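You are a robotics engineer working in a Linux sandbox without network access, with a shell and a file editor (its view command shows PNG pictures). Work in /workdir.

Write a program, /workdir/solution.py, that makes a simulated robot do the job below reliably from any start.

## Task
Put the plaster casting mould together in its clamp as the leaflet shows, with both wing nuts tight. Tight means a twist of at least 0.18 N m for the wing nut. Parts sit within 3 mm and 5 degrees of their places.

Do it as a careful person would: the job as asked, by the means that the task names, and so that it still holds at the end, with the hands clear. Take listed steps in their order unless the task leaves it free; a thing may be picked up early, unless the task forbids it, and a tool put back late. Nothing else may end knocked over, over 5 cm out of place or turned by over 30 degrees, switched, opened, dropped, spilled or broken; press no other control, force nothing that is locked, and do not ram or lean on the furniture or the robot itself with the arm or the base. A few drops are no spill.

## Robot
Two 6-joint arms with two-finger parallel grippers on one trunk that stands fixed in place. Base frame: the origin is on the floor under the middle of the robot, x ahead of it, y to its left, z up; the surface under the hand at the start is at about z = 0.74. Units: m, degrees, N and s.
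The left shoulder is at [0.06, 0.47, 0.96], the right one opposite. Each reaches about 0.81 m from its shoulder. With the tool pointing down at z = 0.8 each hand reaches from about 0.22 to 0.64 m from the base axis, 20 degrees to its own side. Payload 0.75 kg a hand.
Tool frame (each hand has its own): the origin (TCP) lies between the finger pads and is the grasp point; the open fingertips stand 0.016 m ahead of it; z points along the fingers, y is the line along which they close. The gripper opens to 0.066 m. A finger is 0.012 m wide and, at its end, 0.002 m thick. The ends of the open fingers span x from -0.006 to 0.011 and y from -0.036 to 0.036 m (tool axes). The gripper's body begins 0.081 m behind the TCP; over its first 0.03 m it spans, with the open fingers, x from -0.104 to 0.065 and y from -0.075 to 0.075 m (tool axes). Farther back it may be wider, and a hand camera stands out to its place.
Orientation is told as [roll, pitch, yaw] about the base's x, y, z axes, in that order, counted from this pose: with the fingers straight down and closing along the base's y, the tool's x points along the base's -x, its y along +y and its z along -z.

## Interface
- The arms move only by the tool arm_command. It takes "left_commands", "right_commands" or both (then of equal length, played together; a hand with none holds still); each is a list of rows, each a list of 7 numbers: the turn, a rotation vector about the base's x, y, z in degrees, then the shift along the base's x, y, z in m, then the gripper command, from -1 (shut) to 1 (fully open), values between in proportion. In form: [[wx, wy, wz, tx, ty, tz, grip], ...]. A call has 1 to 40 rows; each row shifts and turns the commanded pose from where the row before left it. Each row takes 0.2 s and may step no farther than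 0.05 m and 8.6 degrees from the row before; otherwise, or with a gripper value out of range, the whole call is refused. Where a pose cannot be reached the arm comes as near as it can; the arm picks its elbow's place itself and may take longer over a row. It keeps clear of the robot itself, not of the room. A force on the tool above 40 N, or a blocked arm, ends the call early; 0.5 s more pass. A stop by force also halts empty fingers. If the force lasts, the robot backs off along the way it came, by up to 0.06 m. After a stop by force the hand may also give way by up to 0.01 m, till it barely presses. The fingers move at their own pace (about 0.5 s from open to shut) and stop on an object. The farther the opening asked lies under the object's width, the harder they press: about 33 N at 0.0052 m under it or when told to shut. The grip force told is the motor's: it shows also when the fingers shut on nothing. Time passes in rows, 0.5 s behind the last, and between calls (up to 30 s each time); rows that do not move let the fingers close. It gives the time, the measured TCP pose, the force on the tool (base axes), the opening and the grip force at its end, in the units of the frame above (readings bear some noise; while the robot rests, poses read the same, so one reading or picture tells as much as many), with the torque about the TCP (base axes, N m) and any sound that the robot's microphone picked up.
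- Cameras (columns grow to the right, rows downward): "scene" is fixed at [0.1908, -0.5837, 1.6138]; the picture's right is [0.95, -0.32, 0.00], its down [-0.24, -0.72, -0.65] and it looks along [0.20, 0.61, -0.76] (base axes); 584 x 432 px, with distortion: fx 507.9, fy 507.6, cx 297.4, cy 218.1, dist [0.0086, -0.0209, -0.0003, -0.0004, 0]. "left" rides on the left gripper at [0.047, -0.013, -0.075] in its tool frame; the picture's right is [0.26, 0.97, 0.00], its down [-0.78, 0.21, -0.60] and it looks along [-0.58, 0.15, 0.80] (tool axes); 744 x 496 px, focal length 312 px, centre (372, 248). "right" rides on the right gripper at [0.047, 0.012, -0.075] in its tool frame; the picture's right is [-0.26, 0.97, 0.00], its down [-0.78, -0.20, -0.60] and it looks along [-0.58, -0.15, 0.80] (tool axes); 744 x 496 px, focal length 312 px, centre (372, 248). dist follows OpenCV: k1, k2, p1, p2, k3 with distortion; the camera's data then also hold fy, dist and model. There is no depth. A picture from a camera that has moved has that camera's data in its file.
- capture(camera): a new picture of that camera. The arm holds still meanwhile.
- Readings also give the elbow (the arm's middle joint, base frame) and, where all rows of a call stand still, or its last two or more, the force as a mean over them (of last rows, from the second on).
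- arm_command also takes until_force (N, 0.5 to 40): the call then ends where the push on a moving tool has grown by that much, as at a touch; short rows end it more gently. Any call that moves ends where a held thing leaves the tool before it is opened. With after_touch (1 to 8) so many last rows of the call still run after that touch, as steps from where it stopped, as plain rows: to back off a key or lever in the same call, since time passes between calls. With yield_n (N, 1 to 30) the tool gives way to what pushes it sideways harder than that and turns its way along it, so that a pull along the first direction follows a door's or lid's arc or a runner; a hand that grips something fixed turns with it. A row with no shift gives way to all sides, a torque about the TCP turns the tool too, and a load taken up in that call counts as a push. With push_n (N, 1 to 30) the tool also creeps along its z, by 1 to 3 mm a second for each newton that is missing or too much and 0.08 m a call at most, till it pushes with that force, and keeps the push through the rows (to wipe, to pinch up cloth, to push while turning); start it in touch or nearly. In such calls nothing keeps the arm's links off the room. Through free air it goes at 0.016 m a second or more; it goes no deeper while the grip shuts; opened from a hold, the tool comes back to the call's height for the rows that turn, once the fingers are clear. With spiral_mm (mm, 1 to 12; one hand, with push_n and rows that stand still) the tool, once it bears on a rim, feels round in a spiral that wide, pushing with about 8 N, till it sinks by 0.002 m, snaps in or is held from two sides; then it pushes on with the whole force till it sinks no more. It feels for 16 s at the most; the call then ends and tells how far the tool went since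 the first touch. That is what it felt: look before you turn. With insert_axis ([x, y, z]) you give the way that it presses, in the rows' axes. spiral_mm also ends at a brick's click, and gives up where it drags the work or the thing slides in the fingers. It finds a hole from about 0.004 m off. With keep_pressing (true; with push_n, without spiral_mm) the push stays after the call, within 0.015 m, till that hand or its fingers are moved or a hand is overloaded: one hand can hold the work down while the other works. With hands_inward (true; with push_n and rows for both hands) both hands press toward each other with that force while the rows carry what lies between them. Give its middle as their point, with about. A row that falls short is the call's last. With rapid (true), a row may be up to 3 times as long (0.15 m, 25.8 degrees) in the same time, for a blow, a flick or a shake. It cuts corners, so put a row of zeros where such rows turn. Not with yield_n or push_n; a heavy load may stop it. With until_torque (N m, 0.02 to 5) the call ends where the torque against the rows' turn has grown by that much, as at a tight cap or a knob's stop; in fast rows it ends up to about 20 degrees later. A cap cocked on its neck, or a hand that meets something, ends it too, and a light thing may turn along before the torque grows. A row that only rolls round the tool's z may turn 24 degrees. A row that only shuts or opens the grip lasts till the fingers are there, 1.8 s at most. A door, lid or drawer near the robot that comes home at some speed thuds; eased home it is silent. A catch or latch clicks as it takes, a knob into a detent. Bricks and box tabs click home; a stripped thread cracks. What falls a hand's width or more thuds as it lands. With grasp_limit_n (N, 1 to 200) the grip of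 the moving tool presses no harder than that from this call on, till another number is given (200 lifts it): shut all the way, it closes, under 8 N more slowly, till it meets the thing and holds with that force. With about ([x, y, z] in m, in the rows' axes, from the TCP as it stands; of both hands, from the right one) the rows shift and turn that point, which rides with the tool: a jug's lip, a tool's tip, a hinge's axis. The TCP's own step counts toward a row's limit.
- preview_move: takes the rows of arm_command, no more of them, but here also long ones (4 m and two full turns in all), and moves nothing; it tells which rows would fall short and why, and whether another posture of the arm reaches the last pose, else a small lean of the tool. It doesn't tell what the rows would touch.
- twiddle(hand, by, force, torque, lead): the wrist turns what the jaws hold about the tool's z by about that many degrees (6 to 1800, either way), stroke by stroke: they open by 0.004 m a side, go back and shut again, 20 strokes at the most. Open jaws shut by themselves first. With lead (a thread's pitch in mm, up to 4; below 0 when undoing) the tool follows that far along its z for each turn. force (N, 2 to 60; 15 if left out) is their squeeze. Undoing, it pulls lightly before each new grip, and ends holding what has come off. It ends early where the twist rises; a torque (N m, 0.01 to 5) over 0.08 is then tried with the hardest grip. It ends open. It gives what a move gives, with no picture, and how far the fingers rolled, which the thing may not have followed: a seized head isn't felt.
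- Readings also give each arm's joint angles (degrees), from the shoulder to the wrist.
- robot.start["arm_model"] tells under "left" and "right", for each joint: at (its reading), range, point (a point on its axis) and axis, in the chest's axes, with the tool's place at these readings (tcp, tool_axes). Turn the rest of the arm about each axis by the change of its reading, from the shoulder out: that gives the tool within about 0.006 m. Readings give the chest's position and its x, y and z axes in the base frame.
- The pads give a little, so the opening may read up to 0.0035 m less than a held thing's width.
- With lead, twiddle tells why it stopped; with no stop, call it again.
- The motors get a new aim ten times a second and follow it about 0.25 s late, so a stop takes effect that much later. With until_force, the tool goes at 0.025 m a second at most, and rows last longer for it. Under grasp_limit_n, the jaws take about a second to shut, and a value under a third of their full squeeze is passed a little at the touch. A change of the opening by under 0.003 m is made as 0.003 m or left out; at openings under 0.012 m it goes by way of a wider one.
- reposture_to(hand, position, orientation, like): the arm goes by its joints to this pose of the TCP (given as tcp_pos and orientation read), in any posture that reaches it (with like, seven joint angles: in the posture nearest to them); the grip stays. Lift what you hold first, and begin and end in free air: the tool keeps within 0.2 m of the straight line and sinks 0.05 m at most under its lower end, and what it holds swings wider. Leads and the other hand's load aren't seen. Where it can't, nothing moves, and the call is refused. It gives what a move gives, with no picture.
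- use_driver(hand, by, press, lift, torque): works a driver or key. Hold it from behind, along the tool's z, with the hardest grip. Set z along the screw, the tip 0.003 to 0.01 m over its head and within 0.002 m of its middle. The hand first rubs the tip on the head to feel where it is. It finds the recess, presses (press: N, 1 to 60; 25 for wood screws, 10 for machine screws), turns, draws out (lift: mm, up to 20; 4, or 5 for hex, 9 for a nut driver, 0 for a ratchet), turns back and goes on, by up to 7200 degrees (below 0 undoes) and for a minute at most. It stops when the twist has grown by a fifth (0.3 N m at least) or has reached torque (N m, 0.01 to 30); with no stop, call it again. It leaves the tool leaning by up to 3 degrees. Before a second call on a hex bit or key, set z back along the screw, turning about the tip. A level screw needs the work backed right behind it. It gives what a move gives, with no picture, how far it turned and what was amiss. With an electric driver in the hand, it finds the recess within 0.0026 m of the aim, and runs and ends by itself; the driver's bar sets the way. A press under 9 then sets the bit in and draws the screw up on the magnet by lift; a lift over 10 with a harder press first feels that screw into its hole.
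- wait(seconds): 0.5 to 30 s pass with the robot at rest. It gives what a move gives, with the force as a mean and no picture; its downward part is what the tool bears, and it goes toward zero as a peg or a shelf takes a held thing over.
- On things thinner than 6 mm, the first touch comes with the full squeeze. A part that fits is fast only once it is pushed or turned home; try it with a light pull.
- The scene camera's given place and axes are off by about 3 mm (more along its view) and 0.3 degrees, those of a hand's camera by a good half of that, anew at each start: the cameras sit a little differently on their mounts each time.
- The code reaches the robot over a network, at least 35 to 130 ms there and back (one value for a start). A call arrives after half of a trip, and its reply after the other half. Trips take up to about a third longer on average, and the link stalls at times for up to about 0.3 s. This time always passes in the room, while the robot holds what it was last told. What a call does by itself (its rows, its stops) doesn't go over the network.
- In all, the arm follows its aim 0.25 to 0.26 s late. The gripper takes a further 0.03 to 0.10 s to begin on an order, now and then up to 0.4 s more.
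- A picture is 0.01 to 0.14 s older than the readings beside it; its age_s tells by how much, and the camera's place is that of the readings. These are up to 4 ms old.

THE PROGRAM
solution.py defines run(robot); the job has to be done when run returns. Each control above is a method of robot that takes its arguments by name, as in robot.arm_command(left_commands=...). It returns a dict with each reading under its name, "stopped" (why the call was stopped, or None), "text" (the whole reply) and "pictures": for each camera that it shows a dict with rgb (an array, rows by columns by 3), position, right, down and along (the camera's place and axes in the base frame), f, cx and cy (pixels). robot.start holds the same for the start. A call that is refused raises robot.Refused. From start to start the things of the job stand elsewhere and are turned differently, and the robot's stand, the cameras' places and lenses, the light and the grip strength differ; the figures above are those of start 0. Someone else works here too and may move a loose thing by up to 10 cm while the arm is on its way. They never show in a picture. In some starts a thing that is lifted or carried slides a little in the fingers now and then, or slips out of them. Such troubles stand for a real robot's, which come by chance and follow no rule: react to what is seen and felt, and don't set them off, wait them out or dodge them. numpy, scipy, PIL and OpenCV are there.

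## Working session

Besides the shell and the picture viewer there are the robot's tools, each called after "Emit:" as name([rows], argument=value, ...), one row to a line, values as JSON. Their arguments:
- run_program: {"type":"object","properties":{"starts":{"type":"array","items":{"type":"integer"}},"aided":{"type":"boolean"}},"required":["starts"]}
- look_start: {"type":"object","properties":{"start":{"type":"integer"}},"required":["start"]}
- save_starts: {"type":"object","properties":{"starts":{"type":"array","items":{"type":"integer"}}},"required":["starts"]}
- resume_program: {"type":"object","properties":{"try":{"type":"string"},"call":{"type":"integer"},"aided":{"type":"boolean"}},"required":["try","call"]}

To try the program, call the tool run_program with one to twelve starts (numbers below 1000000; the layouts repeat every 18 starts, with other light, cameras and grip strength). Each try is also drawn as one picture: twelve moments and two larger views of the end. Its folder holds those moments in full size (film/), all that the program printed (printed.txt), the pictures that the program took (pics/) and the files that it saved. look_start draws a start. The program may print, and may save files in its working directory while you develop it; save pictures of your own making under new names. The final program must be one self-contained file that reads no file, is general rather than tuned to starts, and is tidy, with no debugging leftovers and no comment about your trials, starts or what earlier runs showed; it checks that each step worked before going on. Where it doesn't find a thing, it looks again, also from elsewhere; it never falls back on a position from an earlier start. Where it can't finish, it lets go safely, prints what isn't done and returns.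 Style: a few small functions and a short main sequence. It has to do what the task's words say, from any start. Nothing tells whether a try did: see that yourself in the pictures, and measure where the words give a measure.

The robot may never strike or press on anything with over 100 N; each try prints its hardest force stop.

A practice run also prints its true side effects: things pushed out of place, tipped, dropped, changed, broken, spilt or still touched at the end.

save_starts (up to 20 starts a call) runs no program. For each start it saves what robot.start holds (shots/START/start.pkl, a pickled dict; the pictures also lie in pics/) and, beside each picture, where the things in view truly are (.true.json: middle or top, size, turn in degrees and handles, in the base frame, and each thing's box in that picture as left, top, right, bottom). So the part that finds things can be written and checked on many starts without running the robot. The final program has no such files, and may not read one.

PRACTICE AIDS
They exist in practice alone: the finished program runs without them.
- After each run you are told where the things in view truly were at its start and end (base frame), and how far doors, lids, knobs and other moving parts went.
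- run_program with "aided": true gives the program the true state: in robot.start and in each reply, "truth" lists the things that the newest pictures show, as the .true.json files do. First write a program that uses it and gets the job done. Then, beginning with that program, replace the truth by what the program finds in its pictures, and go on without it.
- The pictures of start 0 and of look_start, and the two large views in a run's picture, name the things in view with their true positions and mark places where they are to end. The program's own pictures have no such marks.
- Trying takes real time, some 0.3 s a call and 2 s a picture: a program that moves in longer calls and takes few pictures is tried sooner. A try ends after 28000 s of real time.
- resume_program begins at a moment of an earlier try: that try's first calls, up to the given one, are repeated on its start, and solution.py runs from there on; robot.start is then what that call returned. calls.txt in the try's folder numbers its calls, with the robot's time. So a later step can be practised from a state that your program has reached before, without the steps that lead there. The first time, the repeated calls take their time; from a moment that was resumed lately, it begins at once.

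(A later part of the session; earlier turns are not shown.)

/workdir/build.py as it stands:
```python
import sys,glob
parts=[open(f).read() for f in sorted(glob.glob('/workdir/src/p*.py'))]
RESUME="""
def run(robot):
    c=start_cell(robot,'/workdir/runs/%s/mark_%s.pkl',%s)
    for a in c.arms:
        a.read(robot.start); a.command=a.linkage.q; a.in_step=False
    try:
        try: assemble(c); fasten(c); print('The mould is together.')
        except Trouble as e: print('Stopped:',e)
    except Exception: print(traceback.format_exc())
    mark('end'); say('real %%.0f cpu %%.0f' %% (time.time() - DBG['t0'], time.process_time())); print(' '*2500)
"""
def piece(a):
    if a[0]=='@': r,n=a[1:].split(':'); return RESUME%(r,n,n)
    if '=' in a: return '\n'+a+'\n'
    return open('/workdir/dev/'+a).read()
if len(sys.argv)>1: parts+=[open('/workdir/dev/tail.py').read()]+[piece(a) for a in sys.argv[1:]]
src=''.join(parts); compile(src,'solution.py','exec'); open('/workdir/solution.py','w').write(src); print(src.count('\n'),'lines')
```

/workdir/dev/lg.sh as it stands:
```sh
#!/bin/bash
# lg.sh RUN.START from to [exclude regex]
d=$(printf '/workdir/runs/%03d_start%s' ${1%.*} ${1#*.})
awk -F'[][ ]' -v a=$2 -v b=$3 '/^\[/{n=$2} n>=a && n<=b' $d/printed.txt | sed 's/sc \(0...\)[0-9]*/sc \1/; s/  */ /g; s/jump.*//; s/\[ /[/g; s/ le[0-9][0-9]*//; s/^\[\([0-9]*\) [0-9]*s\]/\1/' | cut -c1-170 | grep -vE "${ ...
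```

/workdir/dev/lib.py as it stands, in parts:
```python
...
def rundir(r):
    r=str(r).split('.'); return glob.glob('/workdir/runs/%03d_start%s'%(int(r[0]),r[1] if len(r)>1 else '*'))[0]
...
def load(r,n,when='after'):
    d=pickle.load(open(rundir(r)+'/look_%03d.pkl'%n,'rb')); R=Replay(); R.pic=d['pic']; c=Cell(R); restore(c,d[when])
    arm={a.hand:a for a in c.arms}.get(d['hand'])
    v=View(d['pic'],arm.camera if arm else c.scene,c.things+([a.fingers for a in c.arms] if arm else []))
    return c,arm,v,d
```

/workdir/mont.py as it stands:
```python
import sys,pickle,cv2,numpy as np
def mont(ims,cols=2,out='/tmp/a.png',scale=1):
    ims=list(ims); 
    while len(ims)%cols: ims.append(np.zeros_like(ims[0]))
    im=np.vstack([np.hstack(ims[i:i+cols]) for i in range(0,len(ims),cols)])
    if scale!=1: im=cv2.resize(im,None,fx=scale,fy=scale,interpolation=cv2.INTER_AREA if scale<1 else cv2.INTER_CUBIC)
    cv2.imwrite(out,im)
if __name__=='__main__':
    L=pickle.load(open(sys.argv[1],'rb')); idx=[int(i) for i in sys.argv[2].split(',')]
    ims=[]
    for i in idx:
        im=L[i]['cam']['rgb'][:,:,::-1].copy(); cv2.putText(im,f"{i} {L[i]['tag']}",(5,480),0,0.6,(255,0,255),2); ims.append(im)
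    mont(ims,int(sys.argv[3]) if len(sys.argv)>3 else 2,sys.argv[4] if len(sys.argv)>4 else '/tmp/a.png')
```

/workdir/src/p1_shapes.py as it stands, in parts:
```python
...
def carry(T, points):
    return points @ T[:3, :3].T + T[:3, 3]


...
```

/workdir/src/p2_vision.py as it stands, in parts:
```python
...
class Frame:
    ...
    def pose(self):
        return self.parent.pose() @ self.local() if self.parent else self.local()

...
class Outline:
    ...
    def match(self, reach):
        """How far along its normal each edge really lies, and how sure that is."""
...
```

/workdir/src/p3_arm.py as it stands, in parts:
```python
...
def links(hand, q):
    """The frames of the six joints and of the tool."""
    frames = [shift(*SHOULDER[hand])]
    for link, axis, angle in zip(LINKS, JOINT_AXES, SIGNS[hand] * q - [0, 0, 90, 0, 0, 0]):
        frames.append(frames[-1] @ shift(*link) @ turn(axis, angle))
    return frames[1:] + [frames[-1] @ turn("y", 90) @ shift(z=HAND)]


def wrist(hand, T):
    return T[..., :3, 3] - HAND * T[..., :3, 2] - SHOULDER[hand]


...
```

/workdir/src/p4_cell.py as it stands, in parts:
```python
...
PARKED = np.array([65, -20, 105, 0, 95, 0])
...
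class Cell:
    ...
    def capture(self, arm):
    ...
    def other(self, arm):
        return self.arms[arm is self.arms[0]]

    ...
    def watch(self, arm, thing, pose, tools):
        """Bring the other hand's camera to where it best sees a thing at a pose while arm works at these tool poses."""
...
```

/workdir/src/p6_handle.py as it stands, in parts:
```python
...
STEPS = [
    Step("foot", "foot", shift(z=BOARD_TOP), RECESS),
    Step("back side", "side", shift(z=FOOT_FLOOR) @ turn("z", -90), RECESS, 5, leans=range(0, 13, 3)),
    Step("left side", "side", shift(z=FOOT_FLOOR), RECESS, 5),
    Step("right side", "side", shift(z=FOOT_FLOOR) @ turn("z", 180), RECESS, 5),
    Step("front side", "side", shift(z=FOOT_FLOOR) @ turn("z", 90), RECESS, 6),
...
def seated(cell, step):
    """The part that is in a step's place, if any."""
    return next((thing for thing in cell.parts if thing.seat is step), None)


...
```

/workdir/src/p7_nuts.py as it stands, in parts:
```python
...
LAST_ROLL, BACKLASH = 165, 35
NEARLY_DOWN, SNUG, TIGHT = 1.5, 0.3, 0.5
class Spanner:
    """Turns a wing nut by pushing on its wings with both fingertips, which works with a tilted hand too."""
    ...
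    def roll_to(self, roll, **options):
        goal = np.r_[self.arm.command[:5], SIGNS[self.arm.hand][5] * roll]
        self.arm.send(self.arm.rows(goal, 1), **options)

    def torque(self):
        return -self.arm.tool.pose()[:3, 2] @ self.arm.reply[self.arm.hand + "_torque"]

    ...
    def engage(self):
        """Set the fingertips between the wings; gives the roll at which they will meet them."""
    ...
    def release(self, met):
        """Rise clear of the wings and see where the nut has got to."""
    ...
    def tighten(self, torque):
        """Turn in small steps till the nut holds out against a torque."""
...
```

```bash
cd /workdir/dev; cat > t23.py <<'E'
from lib import *
for r in sys.argv[1:]:
  N=len(glob.glob(rundir(r)+'/look_*')); last={}
  for n in range(1,N+1):
    d=pickle.load(open(rundir(r)+'/look_%03d.pkl'%n,'rb'))['after']
    F=d['frames']
    for a in d['arms']:
        q=F[a['linkage'][1]]['q']; h=a['hand']
        w=lambda q:norm(links(h,q)[3][:3,3]*0+wrist(h,links(h,q)[-1]))
        e=w(a['command'])-w(q)
        if np.abs(q-PARKED).max()<6 and abs(e-last.get(h,99))>1.5: print(r,n,h,'%.1f'%e,(a['command']-q).round(1)); last[h]=e
        if q[2]<26 or a['command'][2]<24: print(r,n,h,'stretch',a['command'].round(1),q.round(1))
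E
python t23.py 56.82 56.83 56.84
```

```text
56.82 1 left 0.2 [ 0.5 -0.8 -0.1 -0.1  0.2 -0.4]
56.82 1 right 0.9 [ 0.4 -0.7 -0.2 -0.   0.2 -0.3]
56.82 36 right -1.1 [-0.9 -1.1  0.3  0.4 -0.1 -0.9]
56.82 58 left -1.5 [ 0.9 -1.2  0.4 -0.  -0.1  1.5]
56.82 98 right 2.0 [ 0.1 -0.6 -0.5  0.3  0.4 -0.2]
56.82 111 right 3.7 [ 0.2 -1.  -1.  -0.1  0.1  0.3]
56.82 126 right -0.3 [ 0.1 -0.9  0.1  0.1 -0.  -0.6]
56.82 139 left -3.5 [ 0.7 -1.5  0.9  0.1 -0.8  0.7]
56.83 1 left -0.2 [ 0.3 -1.   0.  -0.1 -0.3 -0.5]
56.83 1 right 0.6 [ 0.5 -0.8 -0.2 -0.   0.  -0.2]
56.83 13 left stretch [ 16.3  69.8  23.9  15.6 125.5  11.5] [ 16.6  70.4  25.3  15.5 125.3  11.2]
56.83 25 left 1.6 [ 0.8 -0.6 -0.4 -0.3  0.5  0.7]
56.83 68 left 4.7 [ 0.6 -0.6 -1.2  0.1  0.  -0.2]
56.83 94 right 5.0 [ 0.4 -0.5 -1.3 -0.4  0.3  0.4]
56.83 109 left -0.4 [ 0.2 -0.9  0.1 -0.1 -0.2  0.1]
56.83 115 right 0.8 [ 0.2 -0.7 -0.2 -0.  -0.1 -0. ]
56.84 1 left -0.7 [ 0.1 -1.1  0.2 -0.  -0.2 -0.6]
56.84 1 right -1.3 [ 0.4 -0.9  0.3 -0.  -0.5 -0.5]
56.84 29 left 3.8 [ 0.2 -1.1 -1.  -0.2  0.2  0.3]
56.84 42 left 0.5 [ 0.2 -0.8 -0.1  0.1  0.5 -0.4]
56.84 66 left 3.1 [ 0.2 -1.2 -0.8 -0.1  0.1 -0.6]
56.84 75 right stretch [ 52.6  60.7  29.  -26.4  67.7  62.8] [ 52.8  63.7  24.7 -25.6  70.4  61.3]
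56.84 76 right stretch [ 52.6  60.7  29.  -26.4  67.7  62.8] [ 52.8  63.7  24.7 -25.6  70.4  61.3]
56.84 83 right -3.0 [ 0.3 -1.6  0.8  0.2 -0.2 -0.3]
56.84 116 left 1.0 [ 0.2 -0.6 -0.3 -0.2  0.4  0.4]
56.84 150 left stretch [  42.6   57.1   22.4    1.2   81.4 -158.9] [  42.6   58.    23.1    1.4   81.5 -159.4]
56.84 151 left stretch [  42.7   56.6   22.7    1.3   82.1 -158.9] [  42.5   58.6   21.2    1.4   83.4 -159.2]
56.84 152 left stretch [  42.7   57.2   21.8    1.6   81.9 -159. ] [  42.6   58.5   21.7    1.5   82.4 -159.2]
56.84 153 left stretch [  42.    57.1   22.2    1.5   81.3 -158.7] [  42.4   58.6   21.7    1.4   82.1 -159.2]
56.84 154 left stretch [  42.9   56.2   23.6    1.8   80.7 -159. ] [  42.7   57.8   22.9    1.9   81.5 -159.4]
56.84 155 left stretch [  42.6   56.    24.2    1.5   80.7 -158.9] [  42.4   57.6   23.5    1.5   81.7 -159.5]
56.84 156 left stretch [  42.4   56.1   24.     1.4   80.2 -158.9] [  42.5   57.4   24.1    1.4   80.6 -159.3]
56.84 157 left stretch [  42.6   56.6   24.4    1.5   79.6 -158.8] [  42.4   57.2   25.7    1.5   79.2 -159.2]
56.84 158 left stretch [  42.5   56.2   24.6    1.4   79.9 -159. ] [  42.5   58.2   24.3    1.3   80.3 -159.4]
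56.84 159 left stretch [  42.7   56.3   25.6    1.6   79.9 -134.9] [  42.4   58.5   23.8    1.6   81.3 -135.4]
56.84 176 right -4.9 [ 0.3 -1.8  1.3  0.3 -0.5 -0.5]
56.84 185 left -0.8 [ 0.2 -1.   0.2 -0.1 -0.1  0.6]
56.84 187 left stretch [42.2 56.3 24.5  0.8 79.9 -2.2] [42.3 57.8 24.9  0.8 79.9 -2.3]
```

```bash
cd /workdir/dev; c() { ./lg.sh $1 $2 $3 | grep -E "roll|STOP|SPAN|REL|settle" | sed 's/ lag.*//; s/q \[.*//' | awk '/ roll /{printf "%s/%s/%s ",$3,$5,$7; next} /settle/{printf "{%s %s %s %s} ",$2,$(NF-4),$(NF-3),$(NF-2); next} {print}' | sed 's/ *REL/\n   REL/' | cut -c1-330; }; c 56.89 529 740; echo; c 56.84 650 850
```

```text
529 SPANNER right wing nut right tilt 19 gap 1.75
{settle [-0.2 -0.7 1.5]} -24/0.07/22.2 -14/0.06/22.2 -4/0.10/22.2 6/0.09/23.0 16/0.08/23.0 26/0.07/21.5 36/0.08/21.7 46/0.09/21.7 56/0.08/21.7 66/0.12/21.7 76/0.11/22.5 86/0.10/22.2 96/0.07/22.2 106/0.13/22.2 116/0.11/21.7 126/0.05/22.0 136/0.10/22.0 146/0.05/21.5 156/0.08/22.0 554
   REL met -19 gap 1.24 yaw 14 [(124, 90.0, 0), (141, 104.0, 0), (141, -169.0, 0)]
{settle [0.2 -1.3 0.2]} -33/0.06/22.0 -23/0.06/22.0 -12/0.06/22.5 -3/0.05/22.2 8/0.08/22.5 17/0.06/22.5 27/0.12/22.5 37/0.16/22.0 47/0.12/22.0 57/0.08/22.0 67/0.05/22.0 77/0.14/22.0 87/0.10/22.0 97/0.12/22.0 107/0.12/22.0 117/0.09/22.2 127/0.09/22.2 137/0.07/22.5 147/0.06/22.0 157/0.14/22.5 580
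   REL met -27 gap 0.68 yaw 19 [(124, 90.0, 0), (141, -71.0, 0), (141, -169.0, 0)]
{settle [-0.3 1.3 -0.8]} -38/0.05/21.7 -28/0.02/21.7 -18/0.09/21.7 -8/0.07/21.7 2/0.11/21.7 12/0.09/21.7 22/0.04/21.5 32/0.07/22.0 42/0.09/21.7 52/0.14/22.0 62/0.10/21.7 72/0.10/22.0 82/0.10/22.0 92/0.10/22.0 102/0.08/22.2 112/0.17/22.2 122/0.20/22.5 132/0.12/22.7 142/0.07/21.5 152/0.11/22.2 162/0.15/22.7 607
   REL met -33 gap -0.09 yaw 14 [(124, 90.0, 0), (140, 104.0, 0), (141, -169.0, 0)]
{settle [0.4 -1. -1.5]} -33/0.11/21.7 -23/0.09/22.5 -13/0.11/23.0 -3/0.08/23.5 7/0.16/23.2 17/0.22/22.7 618 STOPPED stopped in row 1 (right hand): the held thing left the tool; the commanded pose is now the measured one
27/-0.04/22.2 621
   REL met -28 gap -0.07 yaw 145 [(124, 90.0, 0), (140, 55.0, 0), (141, -168.0, 0)]
{settle [0.3 1.3 0.7]} 17/0.03/22.2 26/0.07/22.2 36/0.08/22.2 46/0.04/22.0 56/0.06/22.2 66/0.02/22.5 76/0.05/22.5 86/0.10/23.0 96/0.12/23.0 106/0.20/22.7 116/0.07/22.0 126/0.08/22.2 136/0.09/22.2 146/0.08/22.2 157/0.04/22.2 643
   REL met 22 gap -0.46 yaw 140 [(124, 90.0, 0), (140, 50.0, 0), (141, -168.0, 0)]
{settle [1. -0.2 1.1]} 21/0.06/22.2 31/0.07/22.5 42/0.08/22.5 650 STOPPED stopped in row 1 (right hand): the held thing left the tool; the commanded pose is now the measured one
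48/0.05/21.0 653
   REL met 27 gap -0.47 yaw 135 [(124, 90.0, 0), (140, 45.0, 0), (141, -166.0, 0)]
{settle [-0.2 0.2 -2.8]} 27/0.07/22.0 37/0.02/22.0 47/0.17/22.5 662 STOPPED stopped in row 1 (right hand): the held thing left the tool; the commanded pose is now the measured one
57/-0.05/21.7 665
   REL met 33 gap -0.48 yaw 128 [(124, 90.0, 0), (140, 37.0, 0), (141, -166.0, 0)]
{settle [-0.2 -0.5 -2.1]} 35/0.08/21.7 45/0.04/21.7 55/0.18/22.5 64/0.39/23.0 679
   REL met 40 gap -0.73 yaw 119 [(124, 90.0, 0), (140, 28.0, 0), (141, -166.0, 0)]
683 SPANNER left wing nut left tilt 4 gap 1.19
{settle [-0.7 0.3 -1.5]} -19/0.03/22.5 -9/0.00/22.5 1/0.13/22.0 10/0.24/22.5 20/0.25/22.7 30/0.29/23.0 40/0.30/23.0 50/0.33/23.2 60/0.37/23.2 70/0.38/23.5 80/0.35/23.5 89/0.49/23.5 100/0.38/23.8 109/0.58/23.8 705
   REL met -14 gap 0.17 yaw 178 [(124, 90.0, 0), (140, 29.0, 0), (140, 88.0, 0)]
709 SPANNER right wing nut right tilt 19 gap 0.03
{settle [-0.4 -0.4 -1.4]} 44/0.04/22.0 55/0.09/22.0 64/0.27/22.2 73/0.76/25.3 721
   REL met 50 gap -0.03 yaw 114 [(124, 90.0, 0), (140, 24.0, 0), (140, 88.0, 0)]
725 SPANNER left wing nut left tilt 4 gap 0.53
{settle [-1.1 -0.5 1.6]} -93/0.08/21.7 -83/0.06/21.7 -73/0.13/22.5 -64/0.60/24.8 734
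   REL met -88 gap 0.34 yaw 173 [(124, 90.0, 0), (140, 24.0, 0), (140, 83.0, 0)]

653 SPANNER left wing nut left tilt 16 gap 1.10
{settle -0.9 -2. ]} -61/0.09/22.4 -52/0.18/23.1 -41/0.20/23.1 -31/0.17/23.1 -21/0.18/22.8 -11/0.25/22.8 -1/0.18/22.8 9/0.19/22.4 19/0.21/22.4 29/0.15/22.4 39/0.11/23.1 49/0.10/22.8 59/0.09/22.8 69/0.09/22.8 79/0.11/23.5 89/0.10/23.1 99/0.10/22.4 109/0.09/22.4 119/0.12/22.4 129/0.06/22.4 139/0.05/22.4 149/0.12/22.4 159/0.09/22.4 
   REL met -56 gap 0.62 yaw 92 [(124, -90.0, 1), (141, 2.0, 0), (140, -124.0, 0)]
{settle [0.4 -0.2 -0.9]} -17/0.06/22.4 -6/0.07/22.4 4/0.12/22.4 14/0.06/22.4 24/0.12/22.4 34/0.10/22.8 44/0.13/22.8 54/0.10/22.8 64/0.11/23.5 74/0.11/23.1 84/0.13/23.5 94/0.15/23.5 104/0.14/23.1 114/0.08/22.4 124/0.05/22.4 134/0.08/22.4 143/0.12/22.4 154/0.10/22.4 164/0.08/22.4 707
   REL met -11 gap 0.26 yaw 93 [(124, -90.0, 1), (141, 3.0, 0), (140, -124.0, 0)]
{settle [0.7 0.8 2.7]} -17/0.10/22.4 -7/0.12/22.1 3/0.18/22.4 13/0.22/22.8 23/0.20/22.8 719 STOPPED stopped in row 1 (left hand): the held thing left the tool; the commanded pose is now the measured one
33/0.01/21.8 722
   REL met -11 gap 0.38 yaw 55 [(124, -90.0, 0), (141, -35.0, 0), (140, -124.0, 0)]
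{settle [-0.1 -0.6 -2.1]} 21/0.11/21.8 31/0.07/21.8 41/0.10/21.8 51/0.26/22.4 60/0.29/22.4 71/0.30/22.4 81/0.34/22.4 91/0.36/22.4 101/0.33/23.5 111/0.33/23.5 121/0.41/23.8 130/0.41/24.1 141/0.40/24.1 150/0.39/24.1 161/0.26/23.5 744
   REL met 27 gap 0.48 yaw 123 [(124, -90.0, 0), (141, -147.0, 0), (140, -125.0, 0)]
{settle [1.2 1.9 -1.4]} -47/0.18/22.1 -37/0.32/23.5 -27/0.43/23.8 -17/0.38/22.1 -7/0.46/22.1 760 STOPPED stopped in row 1 (left hand): the held thing left the tool; the commanded pose is now the measured one
-2/-0.06/20.7 763
   REL met -41 gap 0.43 yaw 93 [(124, -90.0, 0), (141, -177.0, 0), (140, -125.0, 0)]
{settle [0.4 -0.1 -0.7]} -17/0.11/21.8 -7/0.06/21.8 3/0.13/21.8 13/0.13/21.8 23/0.15/21.8 33/0.11/21.8 43/0.12/22.1 53/0.13/22.1 63/0.12/22.1 73/0.11/22.1 83/0.14/22.4 93/0.13/22.4 103/0.09/21.8 113/0.10/21.8 123/0.08/21.8 133/0.07/21.8 143/0.04/21.8 153/0.09/21.8 163/0.06/21.8 788
   REL met -12 gap -0.02 yaw 89 [(124, -90.0, 0), (141, 179.0, 0), (140, -125.0, 0)]
{settle [0.2 -0.7 -1.2]} -13/0.10/21.8 -3/0.10/21.8 7/0.16/22.8 17/0.14/22.1 796 STOPPED stopped in row 1 (left hand): the held thing left the tool; the commanded pose is now the measured one
24/-0.09/22.4 799
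   REL met -7 gap 0.15 yaw 89 [(124, -90.0, 0), (141, 179.0, 0), (140, -125.0, 0)]
{settle [-0.8 0.4 -3.3]} -14/0.07/22.4 -3/0.03/22.4 6/0.14/22.4 16/0.41/23.1 26/0.44/23.5 36/0.35/23.5 46/0.48/24.5 56/0.56/24.5 814
   REL met -8 gap 0.25 yaw 49 [(124, -91.0, 0), (140, 139.0, 0), (140, -125.0, 0)]
818 SPANNER right wing nut right tilt 4 gap -0.39
{settle [0.1 0.2 0.1]} 10/0.06/22.1 20/0.08/22.4 30/0.07/22.4 40/0.46/26.2 828
   REL met 16 gap 0.91 yaw 142 [(124, -90.0, 0), (140, 139.0, 0), (140, -125.0, 0)]
832 SPANNER left wing nut left tilt 16 gap 0.23
{settle [1. 0.6 0.8]} 29/0.12/21.4 38/0.08/21.8 48/0.13/21.8 57/0.53/23.1 843
   REL met 34 gap 0.58 yaw 42 [(124, -90.0, 0), (140, 132.0, 0), (140, -125.0, 0)]
```

```bash
cd /workdir/dev; cat > t24.py <<'E'
from lib import *
import re
r,a,b=sys.argv[1],int(sys.argv[2]),int(sys.argv[3]); hand=None
for l in open(rundir(r)+'/printed.txt'):
    m=re.match(r'\[(\d+) \d+s\] +(.*)',l)
    if not m or int(m[1])>b: continue
    t=m[2]; vec=lambda s:np.array(s.split('[')[-1].split(']')[0].split(),float)
    if t.startswith('SPANNER'): hand=t.split()[4]
    if t.startswith('settle'): q=vec(t); base=None; ms=t[:45]
    if int(m[1])<a: continue
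    if t.startswith('roll'):
        lag=vec(t)
        if base is None: base=lag; print('\n',m[1],ms,end=': ')
        d=carry(links(hand,q+base-lag)[-1],np.array([0,0,16.]))-carry(links(hand,q)[-1],np.array([0,0,16.]))
        print('%s/%s(%.0f,%.0f,%.0f)'%(t.split()[1],t.split()[3][1:],*d),end=' ')
    if t.startswith('REL'): print('\n     ',t,end='')
E
python t24.py 56.89 607 680; python t24.py 56.84 655 815
```

```text
      REL met -33 gap -0.09 yaw 14 [(124, 90.0, 0), (140, 104.0, 0), (141, -169.0, 0)]
 612 settle 2 calls miss [ 0.4 -1.  -1.5] max 1.2 : -33/.11(0,0,0) -23/.09(1,1,0) -13/.11(0,-2,-0) -3/.08(1,-1,-1) 7/.16(2,-2,-1) 17/.22(2,-1,-0) 27/0.04(2,1,12) 
      REL met -28 gap -0.07 yaw 145 [(124, 90.0, 0), (140, 55.0, 0), (141, -168.0, 0)]
 627 settle 3 calls miss [0.3 1.3 0.7] max 1.4 q [: 17/.03(0,0,0) 26/.07(-1,-1,3) 36/.08(1,-1,5) 46/.04(1,-2,5) 56/.06(2,-4,4) 66/.02(5,-6,5) 76/.05(6,-8,5) 86/.10(8,-10,6) 96/.12(9,-13,5) 106/.20(11,-15,6) 116/.07(11,-13,6) 126/.08(8,-9,10) 136/.09(6,-4,9) 146/.08(5,-4,9) 157/.04(5,-2,11) 
      REL met 22 gap -0.46 yaw 140 [(124, 90.0, 0), (140, 50.0, 0), (141, -168.0, 0)]
 647 settle 1 calls miss [ 1.  -0.2  1.1] max 1.1 : 21/.06(0,0,0) 31/.07(2,-2,0) 42/.08(1,-4,1) 48/.05(5,-0,29) 
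      REL met 27 gap -0.47 yaw 135 [(124, 90.0, 0), (140, 45.0, 0), (141, -166.0, 0)]
 659 settle 3 calls miss [-0.2  0.2 -2.8] max 1.0 : 27/.07(0,0,0) 37/.02(1,2,-0) 47/.17(2,-1,0) 57/0.05(5,3,28) 
      REL met 33 gap -0.48 yaw 128 [(124, 90.0, 0), (140, 37.0, 0), (141, -166.0, 0)]
 674 settle 6 calls miss [-0.2 -0.5 -2.1] max 0.9 : 35/.08(0,0,0) 45/.04(-0,0,-1) 55/.18(1,-1,0) 64/.39(1,-1,-0) 
      REL met 40 gap -0.73 yaw 119 [(124, 90.0, 0), (140, 28.0, 0), (141, -166.0, 0)]
 658 settle 2 calls miss [-0.2 -0.9 -2. ] max 1.1 : -61/.09(0,0,0) -52/.18(1,-1,0) -41/.20(3,-1,4) -31/.17(4,-3,5) -21/.18(3,-3,6) -11/.25(4,-3,7) -1/.18(3,-4,8) 9/.19(-1,-6,9) 19/.21(-1,-8,10) 29/.15(-3,-10,10) 39/.11(-7,-8,7) 49/.10(-8,-8,9) 59/.09(-9,-8,7) 69/.09(-11,-8,9) 79/.11(-10,-8,6) 89/.10(-9,-7,7) 99/.10(-1,-0,11) 109/.09(1,-1,12) 119/.12(0,-0,10) 129/.06(1,0,7) 139/.05(-0,0,8) 149/.12(1,-0,9) 159/.09(1,-0,3) 
      REL met -56 gap 0.62 yaw 92 [(124, -90.0, 1), (141, 2.0, 0), (140, -124.0, 0)]
 687 settle 2 calls miss [ 0.4 -0.2 -0.9] max 0.5 : -17/.06(0,0,0) -6/.07(-0,0,1) 4/.12(-1,-2,3) 14/.06(-3,-5,5) 24/.12(-4,-7,3) 34/.10(-6,-6,4) 44/.13(-7,-7,3) 54/.10(-9,-7,4) 64/.11(-10,-8,4) 74/.11(-12,-9,3) 84/.13(-14,-10,3) 94/.15(-14,-10,1) 104/.14(-14,-9,1) 114/.08(-1,-1,3) 124/.05(-2,-1,3) 134/.08(-2,-2,3) 143/.12(-0,-1,3) 154/.10(-0,-1,1) 164/.08(-1,-1,2) 
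      REL met -11 gap 0.26 yaw 93 [(124, -90.0, 1), (141, 3.0, 0), (140, -124.0, 0)]
 714 settle 4 calls miss [0.7 0.8 2.7] max 1.4 q [: -17/.10(0,0,0) -7/.12(-1,1,-0) 3/.18(-1,-1,0) 13/.22(-1,-1,-1) 23/.20(-0,-1,1) 33/.01(3,-4,16) 
      REL met -11 gap 0.38 yaw 55 [(124, -90.0, 0), (141, -35.0, 0), (140, -124.0, 0)]
 728 settle 3 calls miss [-0.1 -0.6 -2.1] max 1.0 : 21/.11(0,0,0) 31/.07(0,-2,-3) 41/.10(-1,-4,-1) 51/.26(-2,-3,-1) 60/.29(-2,-3,-0) 71/.30(-2,-2,-1) 81/.34(-2,-1,-2) 91/.36(-1,-1,-2) 101/.33(-2,-0,-1) 111/.33(-1,0,-1) 121/.41(-1,1,-0) 130/.41(0,1,0) 141/.40(1,2,0) 150/.39(1,2,1) 161/.26(4,2,1) 
      REL met 27 gap 0.48 yaw 123 [(124, -90.0, 0), (141, -147.0, 0), (140, -125.0, 0)]
 755 settle 8 calls miss [ 1.2  1.9 -1.4] max 2.3 : -47/.18(0,0,0) -37/.32(2,-1,1) -27/.43(3,-2,2) -17/.38(3,-3,3) -7/.46(3,-4,4) -2/0.06(9,12,6) 
      REL met -41 gap 0.43 yaw 93 [(124, -90.0, 0), (141, -177.0, 0), (140, -125.0, 0)]
 768 settle 2 calls miss [ 0.4 -0.1 -0.7] max 0.5 : -17/.11(0,0,0) -7/.06(1,-1,-1) 3/.13(0,-3,-1) 13/.13(-2,-5,1) 23/.15(-5,-6,0) 33/.11(-6,-6,1) 43/.12(-7,-6,2) 53/.13(-8,-8,2) 63/.12(-10,-10,2) 73/.11(-11,-10,1) 83/.14(-12,-9,-2) 93/.13(-11,-6,-1) 103/.09(-3,-4,-0) 113/.10(0,-0,2) 123/.08(1,-1,0) 133/.07(0,0,-4) 143/.04(0,0,1) 153/.09(-0,1,-0) 163/.06(1,-0,-2) 
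      REL met -12 gap -0.02 yaw 89 [(124, -90.0, 0), (141, 179.0, 0), (140, -125.0, 0)]
 792 settle 1 calls miss [ 0.2 -0.7 -1.2] max 0.9 : -13/.10(0,0,0) -3/.10(-2,-2,0) 7/.16(-3,-4,2) 17/.14(-5,-6,4) 24/0.09(3,-2,28) 
      REL met -7 gap 0.15 yaw 89 [(124, -90.0, 0), (141, 179.0, 0), (140, -125.0, 0)]
 805 settle 3 calls miss [-0.8  0.4 -3.3] max 1.5 : -14/.07(0,0,0) -3/.03(0,-1,-0) 6/.14(-2,-3,-1) 16/.41(-3,-3,0) 26/.44(-3,-3,0) 36/.35(-4,-3,2) 46/.48(-4,-2,2) 56/.56(-4,-2,2) 
      REL met -8 gap 0.25 yaw 49 [(124, -91.0, 0), (140, 139.0, 0), (140, -125.0, 0)]
```

```bash
cd /workdir; ls runs/056_start84/mark* runs/056_start89/mark* | tr '\n' ' '; cat > dev/e28.py <<'E'
def assemble(c): pass
def fasten(c):
    left, right = (seated(c, step) for step in STEPS[-2:])
    Spanner(c,right).tighten(SNUG)
    s=Spanner(c,left); other=c.other(s.arm)
    c.watch(s.arm,left,left.pose(),[s.pose(r) for r in (-90,0,90,165)])
    for k in range(5):
        met=s.engage()
        for j,roll in enumerate(np.arange(met-5,LAST_ROLL,10)):
            s.roll_to(roll,until_torque=1)
            if j in (0,2,4,6):
                for a in (s.arm,other): cv2.imwrite('p_%d_%d_%s.png'%(k,j,a.hand),c.robot.capture(camera=a.hand)['pictures'][a.hand]['rgb'][...,::-1])
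            if s.torque()>.5 or s.arm.reply['stopped'] or j>8: break
        s.release(met)
E
python build.py e28.py @056_start84:545 >/dev/null; ls runs/056_start84/mark_5*
```

```text
runs/056_start84/mark_124.pkl runs/056_start84/mark_156.pkl runs/056_start84/mark_18.pkl runs/056_start84/mark_180.pkl runs/056_start84/mark_208.pkl runs/056_start84/mark_240.pkl runs/056_start84/mark_294.pkl runs/056_start84/mark_315.pkl runs/056_start84/mark_346.pkl runs/056_start84/mark_376.pkl runs/056_start84/mark_469.pkl runs/056_start84/mark_547.pkl runs/056_start84/mark_63.pkl runs/056_start84/mark_844.pkl runs/056_start84/mark_95.pkl runs/056_start89/mark_105.pkl runs/056_start89/mark_137.pkl runs/056_start89/mark_160.pkl runs/056_start89/mark_18.pkl runs/056_start89/mark_190.pkl runs/056_start89/mark_212.pkl runs/056_start89/mark_239.pkl runs/056_start89/mark_273.pkl runs/056_start89/mark_310.pkl runs/056_start89/mark_340.pkl runs/056_start89/mark_371.pkl runs/056_start89/mark_459.pkl runs/056_start89/mark_51.pkl runs/056_start89/mark_526.pkl runs/056_start89/mark_71.pkl runs/056_start89/mark_735.pkl runs/056_start84/mark_547.pkl
```

```bash
cd /workdir; python build.py e28.py @056_start84:547
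```

```text
1926 lines
```

Emit:
resume_program(try="056_start84", call=547, aided=true)

```text
start 84: the program ran to its end; ended at 1157 s after 217 calls; force stops 0; side effects: none; picture: runs/059_start84/film.png
truly, at the start (base frame, m): mould foot middle [0.393, 0.135, 0.754], turned -93.0 degrees; mould side middle [0.402, -0.267, 0.775], turned -141.0 degrees; mould side middle [0.329, -0.181, 0.775], turned 179.0 degrees; mould side middle [0.509, -0.277, 0.775], turned -68.0 degrees; mould side middle [0.72, -0.341, 0.775], turned -98.0 degrees; pouring collar middle [0.35, 0.292, 0.751], turned 39.0 degrees; clamp bar middle [0.613, 0.225, 0.746], turned -77.0 degrees; wing nut middle [0.444, -0.403, 0.75], turned 63.0 degrees; wing nut middle [0.42, 0.024, 0.75], turned -5.0 degrees
truly, at the end (base frame, m): mould foot middle [0.536, -0.049, 0.772], turned -180.0 degrees; mould side middle [0.506, -0.05, 0.807], turned -90.0 degrees; mould side middle [0.567, -0.05, 0.807], turned 90.0 degrees; mould side middle [0.536, -0.08, 0.807], turned 0.0 degrees; mould side middle [0.536, -0.02, 0.807], turned 180.0 degrees; pouring collar middle [0.537, -0.051, 0.847], turned 180.0 degrees; clamp bar middle [0.536, -0.049, 0.864], turned -90.0 degrees; wing nut middle [0.535, 0.035, 0.881], turned -161.0 degrees; wing nut middle [0.535, -0.135, 0.88], turned -115.0 degrees; leaflet middle [0.809, 0.007, 0.873], turned -84.0 degrees
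```

```bash
cd /workdir/dev; python t24.py 59.84 0 2000; ls ../runs/059_start84 | tr '\n' ' '
```

```text
 556 settle 2 calls miss [ 0.8 -0.2  1.2] max 0.9 : -33/.09(0,0,0) -23/.13(-1,-1,-2) -13/.08(-1,-2,-2) -3/.15(-1,-2,-1) 7/.08(-1,-3,-2) 17/.12(-1,-3,-2) 27/.05(-0,-2,-1) 37/.08(-0,-2,-1) 47/.13(-1,-3,-2) 57/.11(-1,-3,-2) 67/.09(-2,-1,-2) 78/.08(-2,-1,-2) 88/.10(-2,-1,-2) 98/.08(-2,-0,-3) 107/.11(-2,-0,-3) 117/.09(-2,1,-3) 127/.14(-1,1,-3) 137/0.04(-1,3,11) 
      REL met -27 gap 0.85 yaw 31 [(124, -90.0, 0), (141, 48.0, 0), (141, -59.0, 0)]
 580 settle 1 calls miss [0.1 0.1 2. ] max 0.7 q [: -56/.10(0,0,0) -46/.01(1,-0,1) -36/.06(1,0,1) -26/.07(2,1,1) -16/.06(2,1,2) -6/.10(3,1,2) 4/.03(3,-0,2) 14/.06(2,-0,2) 24/.08(2,-1,2) 35/.03(2,-2,2) 44/.07(3,-2,2) 54/.07(3,-2,2) 64/.10(3,-2,2) 74/.10(3,-2,3) 84/.15(3,-2,3) 94/.07(2,-2,2) 104/.10(2,-2,4) 114/.12(2,-2,4) 124/.09(2,-2,3) 134/.09(2,-2,2) 144/.10(2,-2,2) 154/.09(2,-2,2) 164/.09(2,-2,-0) 
      REL met -50 gap 0.06 yaw 11 [(124, -90.0, 0), (141, 48.0, 0), (140, 101.0, 0)]
 609 settle 2 calls miss [0.2 0.5 1.3] max 0.7 q [: -36/.08(0,0,0) -26/.09(1,0,-1) -16/.06(-0,-1,-2) -6/.08(0,-1,-2) 4/.06(-1,-1,-1) 14/.14(0,-2,-3) 24/.08(1,-2,-3) 34/.10(0,-2,-3) 44/.08(1,-3,-3) 54/.09(1,-2,-3) 64/.08(-0,-2,-3) 74/.12(-0,-2,-3) 84/.10(-0,-1,-2) 94/.13(0,-2,-2) 104/.14(-0,-1,-1) 114/.10(-0,-1,-1) 125/.11(-0,-1,-2) 134/.14(-0,0,-1) 144/.15(-0,0,-1) 154/.19(-0,1,-1) 164/.18(0,1,-1) 
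      REL met -30 gap -0.77 yaw 12 [(124, -90.0, 1), (141, 48.0, 0), (140, -78.0, 0)]
 636 settle 2 calls miss [0.5 0.3 2.9] max 1.2 q [: -37/.08(0,0,0) -27/.04(-0,-0,-1) -17/.16(2,0,-0) -7/.10(4,0,-0) 3/.24(4,0,-1) 13/.28(4,0,-0) 23/.35(5,-0,0) 
      REL met -31 gap -0.21 yaw 155 [(124, -90.0, 1), (141, 48.0, 0), (140, -115.0, 0)]
 656 settle 3 calls miss [ 0.3 -0.6 -2.5] max 1.1 : -61/.08(0,0,0) -51/.11(-0,-0,-0) -42/.17(2,-2,1) -32/.10(3,-2,1) -21/.05(2,-2,2) -12/.19(2,-2,2) -2/.18(2,-2,3) 8/.20(1,-3,4) 18/.20(1,-3,4) 28/.22(1,-3,5) 
      REL met -56 gap 0.61 yaw 71 [(124, -90.0, 0), (141, -19.0, 0), (140, -115.0, 0)]
 680 settle 2 calls miss [-0.4  0.2  1.4] max 0.7 : 5/.10(0,0,0) 15/.08(0,-1,-1) 25/.08(-3,-2,0) 35/.10(-1,-1,2) 45/.11(-1,-1,4) 55/.08(-1,-2,6) 65/.07(-4,-2,7) 75/.13(-4,-2,8) 85/.19(-5,-5,9) 94/.24(-6,-6,8) 
      REL met 10 gap 0.44 yaw 29 [(124, -90.0, 0), (141, -60.0, 0), (140, -115.0, 0)]
 704 settle 2 calls miss [ 0.7  0.3 -2.2] max 1.1 : 48/.06(0,0,0) 58/.04(-1,1,-2) 68/.12(-3,-3,-2) 78/.27(-3,-1,-0) 88/.28(-3,-0,-1) 98/.28(-2,0,-1) 107/.35(-2,0,-1) 118/.30(-1,1,1) 128/.35(-1,2,0) 138/.31(1,3,0) 
      REL met 54 gap 0.02 yaw 143 [(124, -90.0, 0), (141, -126.0, 0), (140, -115.0, 0)]
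 727 settle 1 calls miss [ 0.2  0.7 -0.1] max 0.7 : -66/.12(0,0,0) -56/.13(3,-1,-0) -46/.11(4,3,4) -37/.21(6,2,3) -27/.12(7,3,6) -16/.09(6,5,6) -7/.09(4,5,4) 3/.16(2,5,7) 14/.08(5,7,6) 23/.15(6,6,6) 
      REL met -61 gap 0.30 yaw 130 [(124, -90.0, 0), (141, -140.0, 0), (140, -115.0, 0)]
 751 settle 2 calls miss [-0.1 -0.9 -0.4] max 0.9 : -53/.04(0,0,0) -43/.11(1,-1,-2) -33/.27(3,-2,-1) -24/.40(3,-2,1) -19/0.10(3,-2,13) 
      REL met -48 gap 0.22 yaw 110 [(124, -90.0, 0), (141, -161.0, 0), (140, -115.0, 0)]calls.txt film film.png look_001.pkl look_002.pkl look_003.pkl look_004.pkl look_005.pkl look_006.pkl look_007.pkl look_008.pkl look_009.pkl look_010.pkl look_011.pkl mark_764.pkl p_0_0_left.png p_0_0_right.png p_0_2_left.png p_0_2_right.png p_0_4_left.png p_0_4_right.png p_0_6_left.png p_0_6_right.png p_1_0_left.png p_1_0_right.png p_1_2_left.png p_1_2_right.png p_1_4_left.png p_1_4_right.png p_1_6_left.png p_1_6_right.png p_2_0_left.png p_2_0_right.png p_2_2_left.png p_2_2_right.png p_2_4_left.png p_2_4_right.png p_2_6_left.png p_2_6_right.png p_3_0_left.png p_3_0_right.png p_3_2_left.png p_3_2_right.png p_3_4_left.png p_3_4_right.png p_3_6_left.png p_3_6_right.png p_4_0_left.png p_4_0_right.png p_4_2_left.png p_4_2_right.png p_4_4_left.png p_4_4_right.png pics printed.txt solution.py 
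```

```bash
cd /workdir/runs/059_start84; python - <<'E'
import cv2,numpy as np
im=cv2.imread('p_3_0_right.png')
rows=[]
for k in (1,2,3):
    rows.append(np.hstack([cv2.resize(cv2.imread('p_%d_%d_left.png'%(k,j))[100:300,270:470],(370,370),interpolation=cv2.INTER_CUBIC) for j in (0,2,4,6)]))
rows.append(cv2.resize(np.hstack([im,cv2.imread('p_3_4_right.png')]),(1480,493)))
cv2.imwrite('/tmp/a.png',np.vstack(rows))
E
```

```text
(no output)
```

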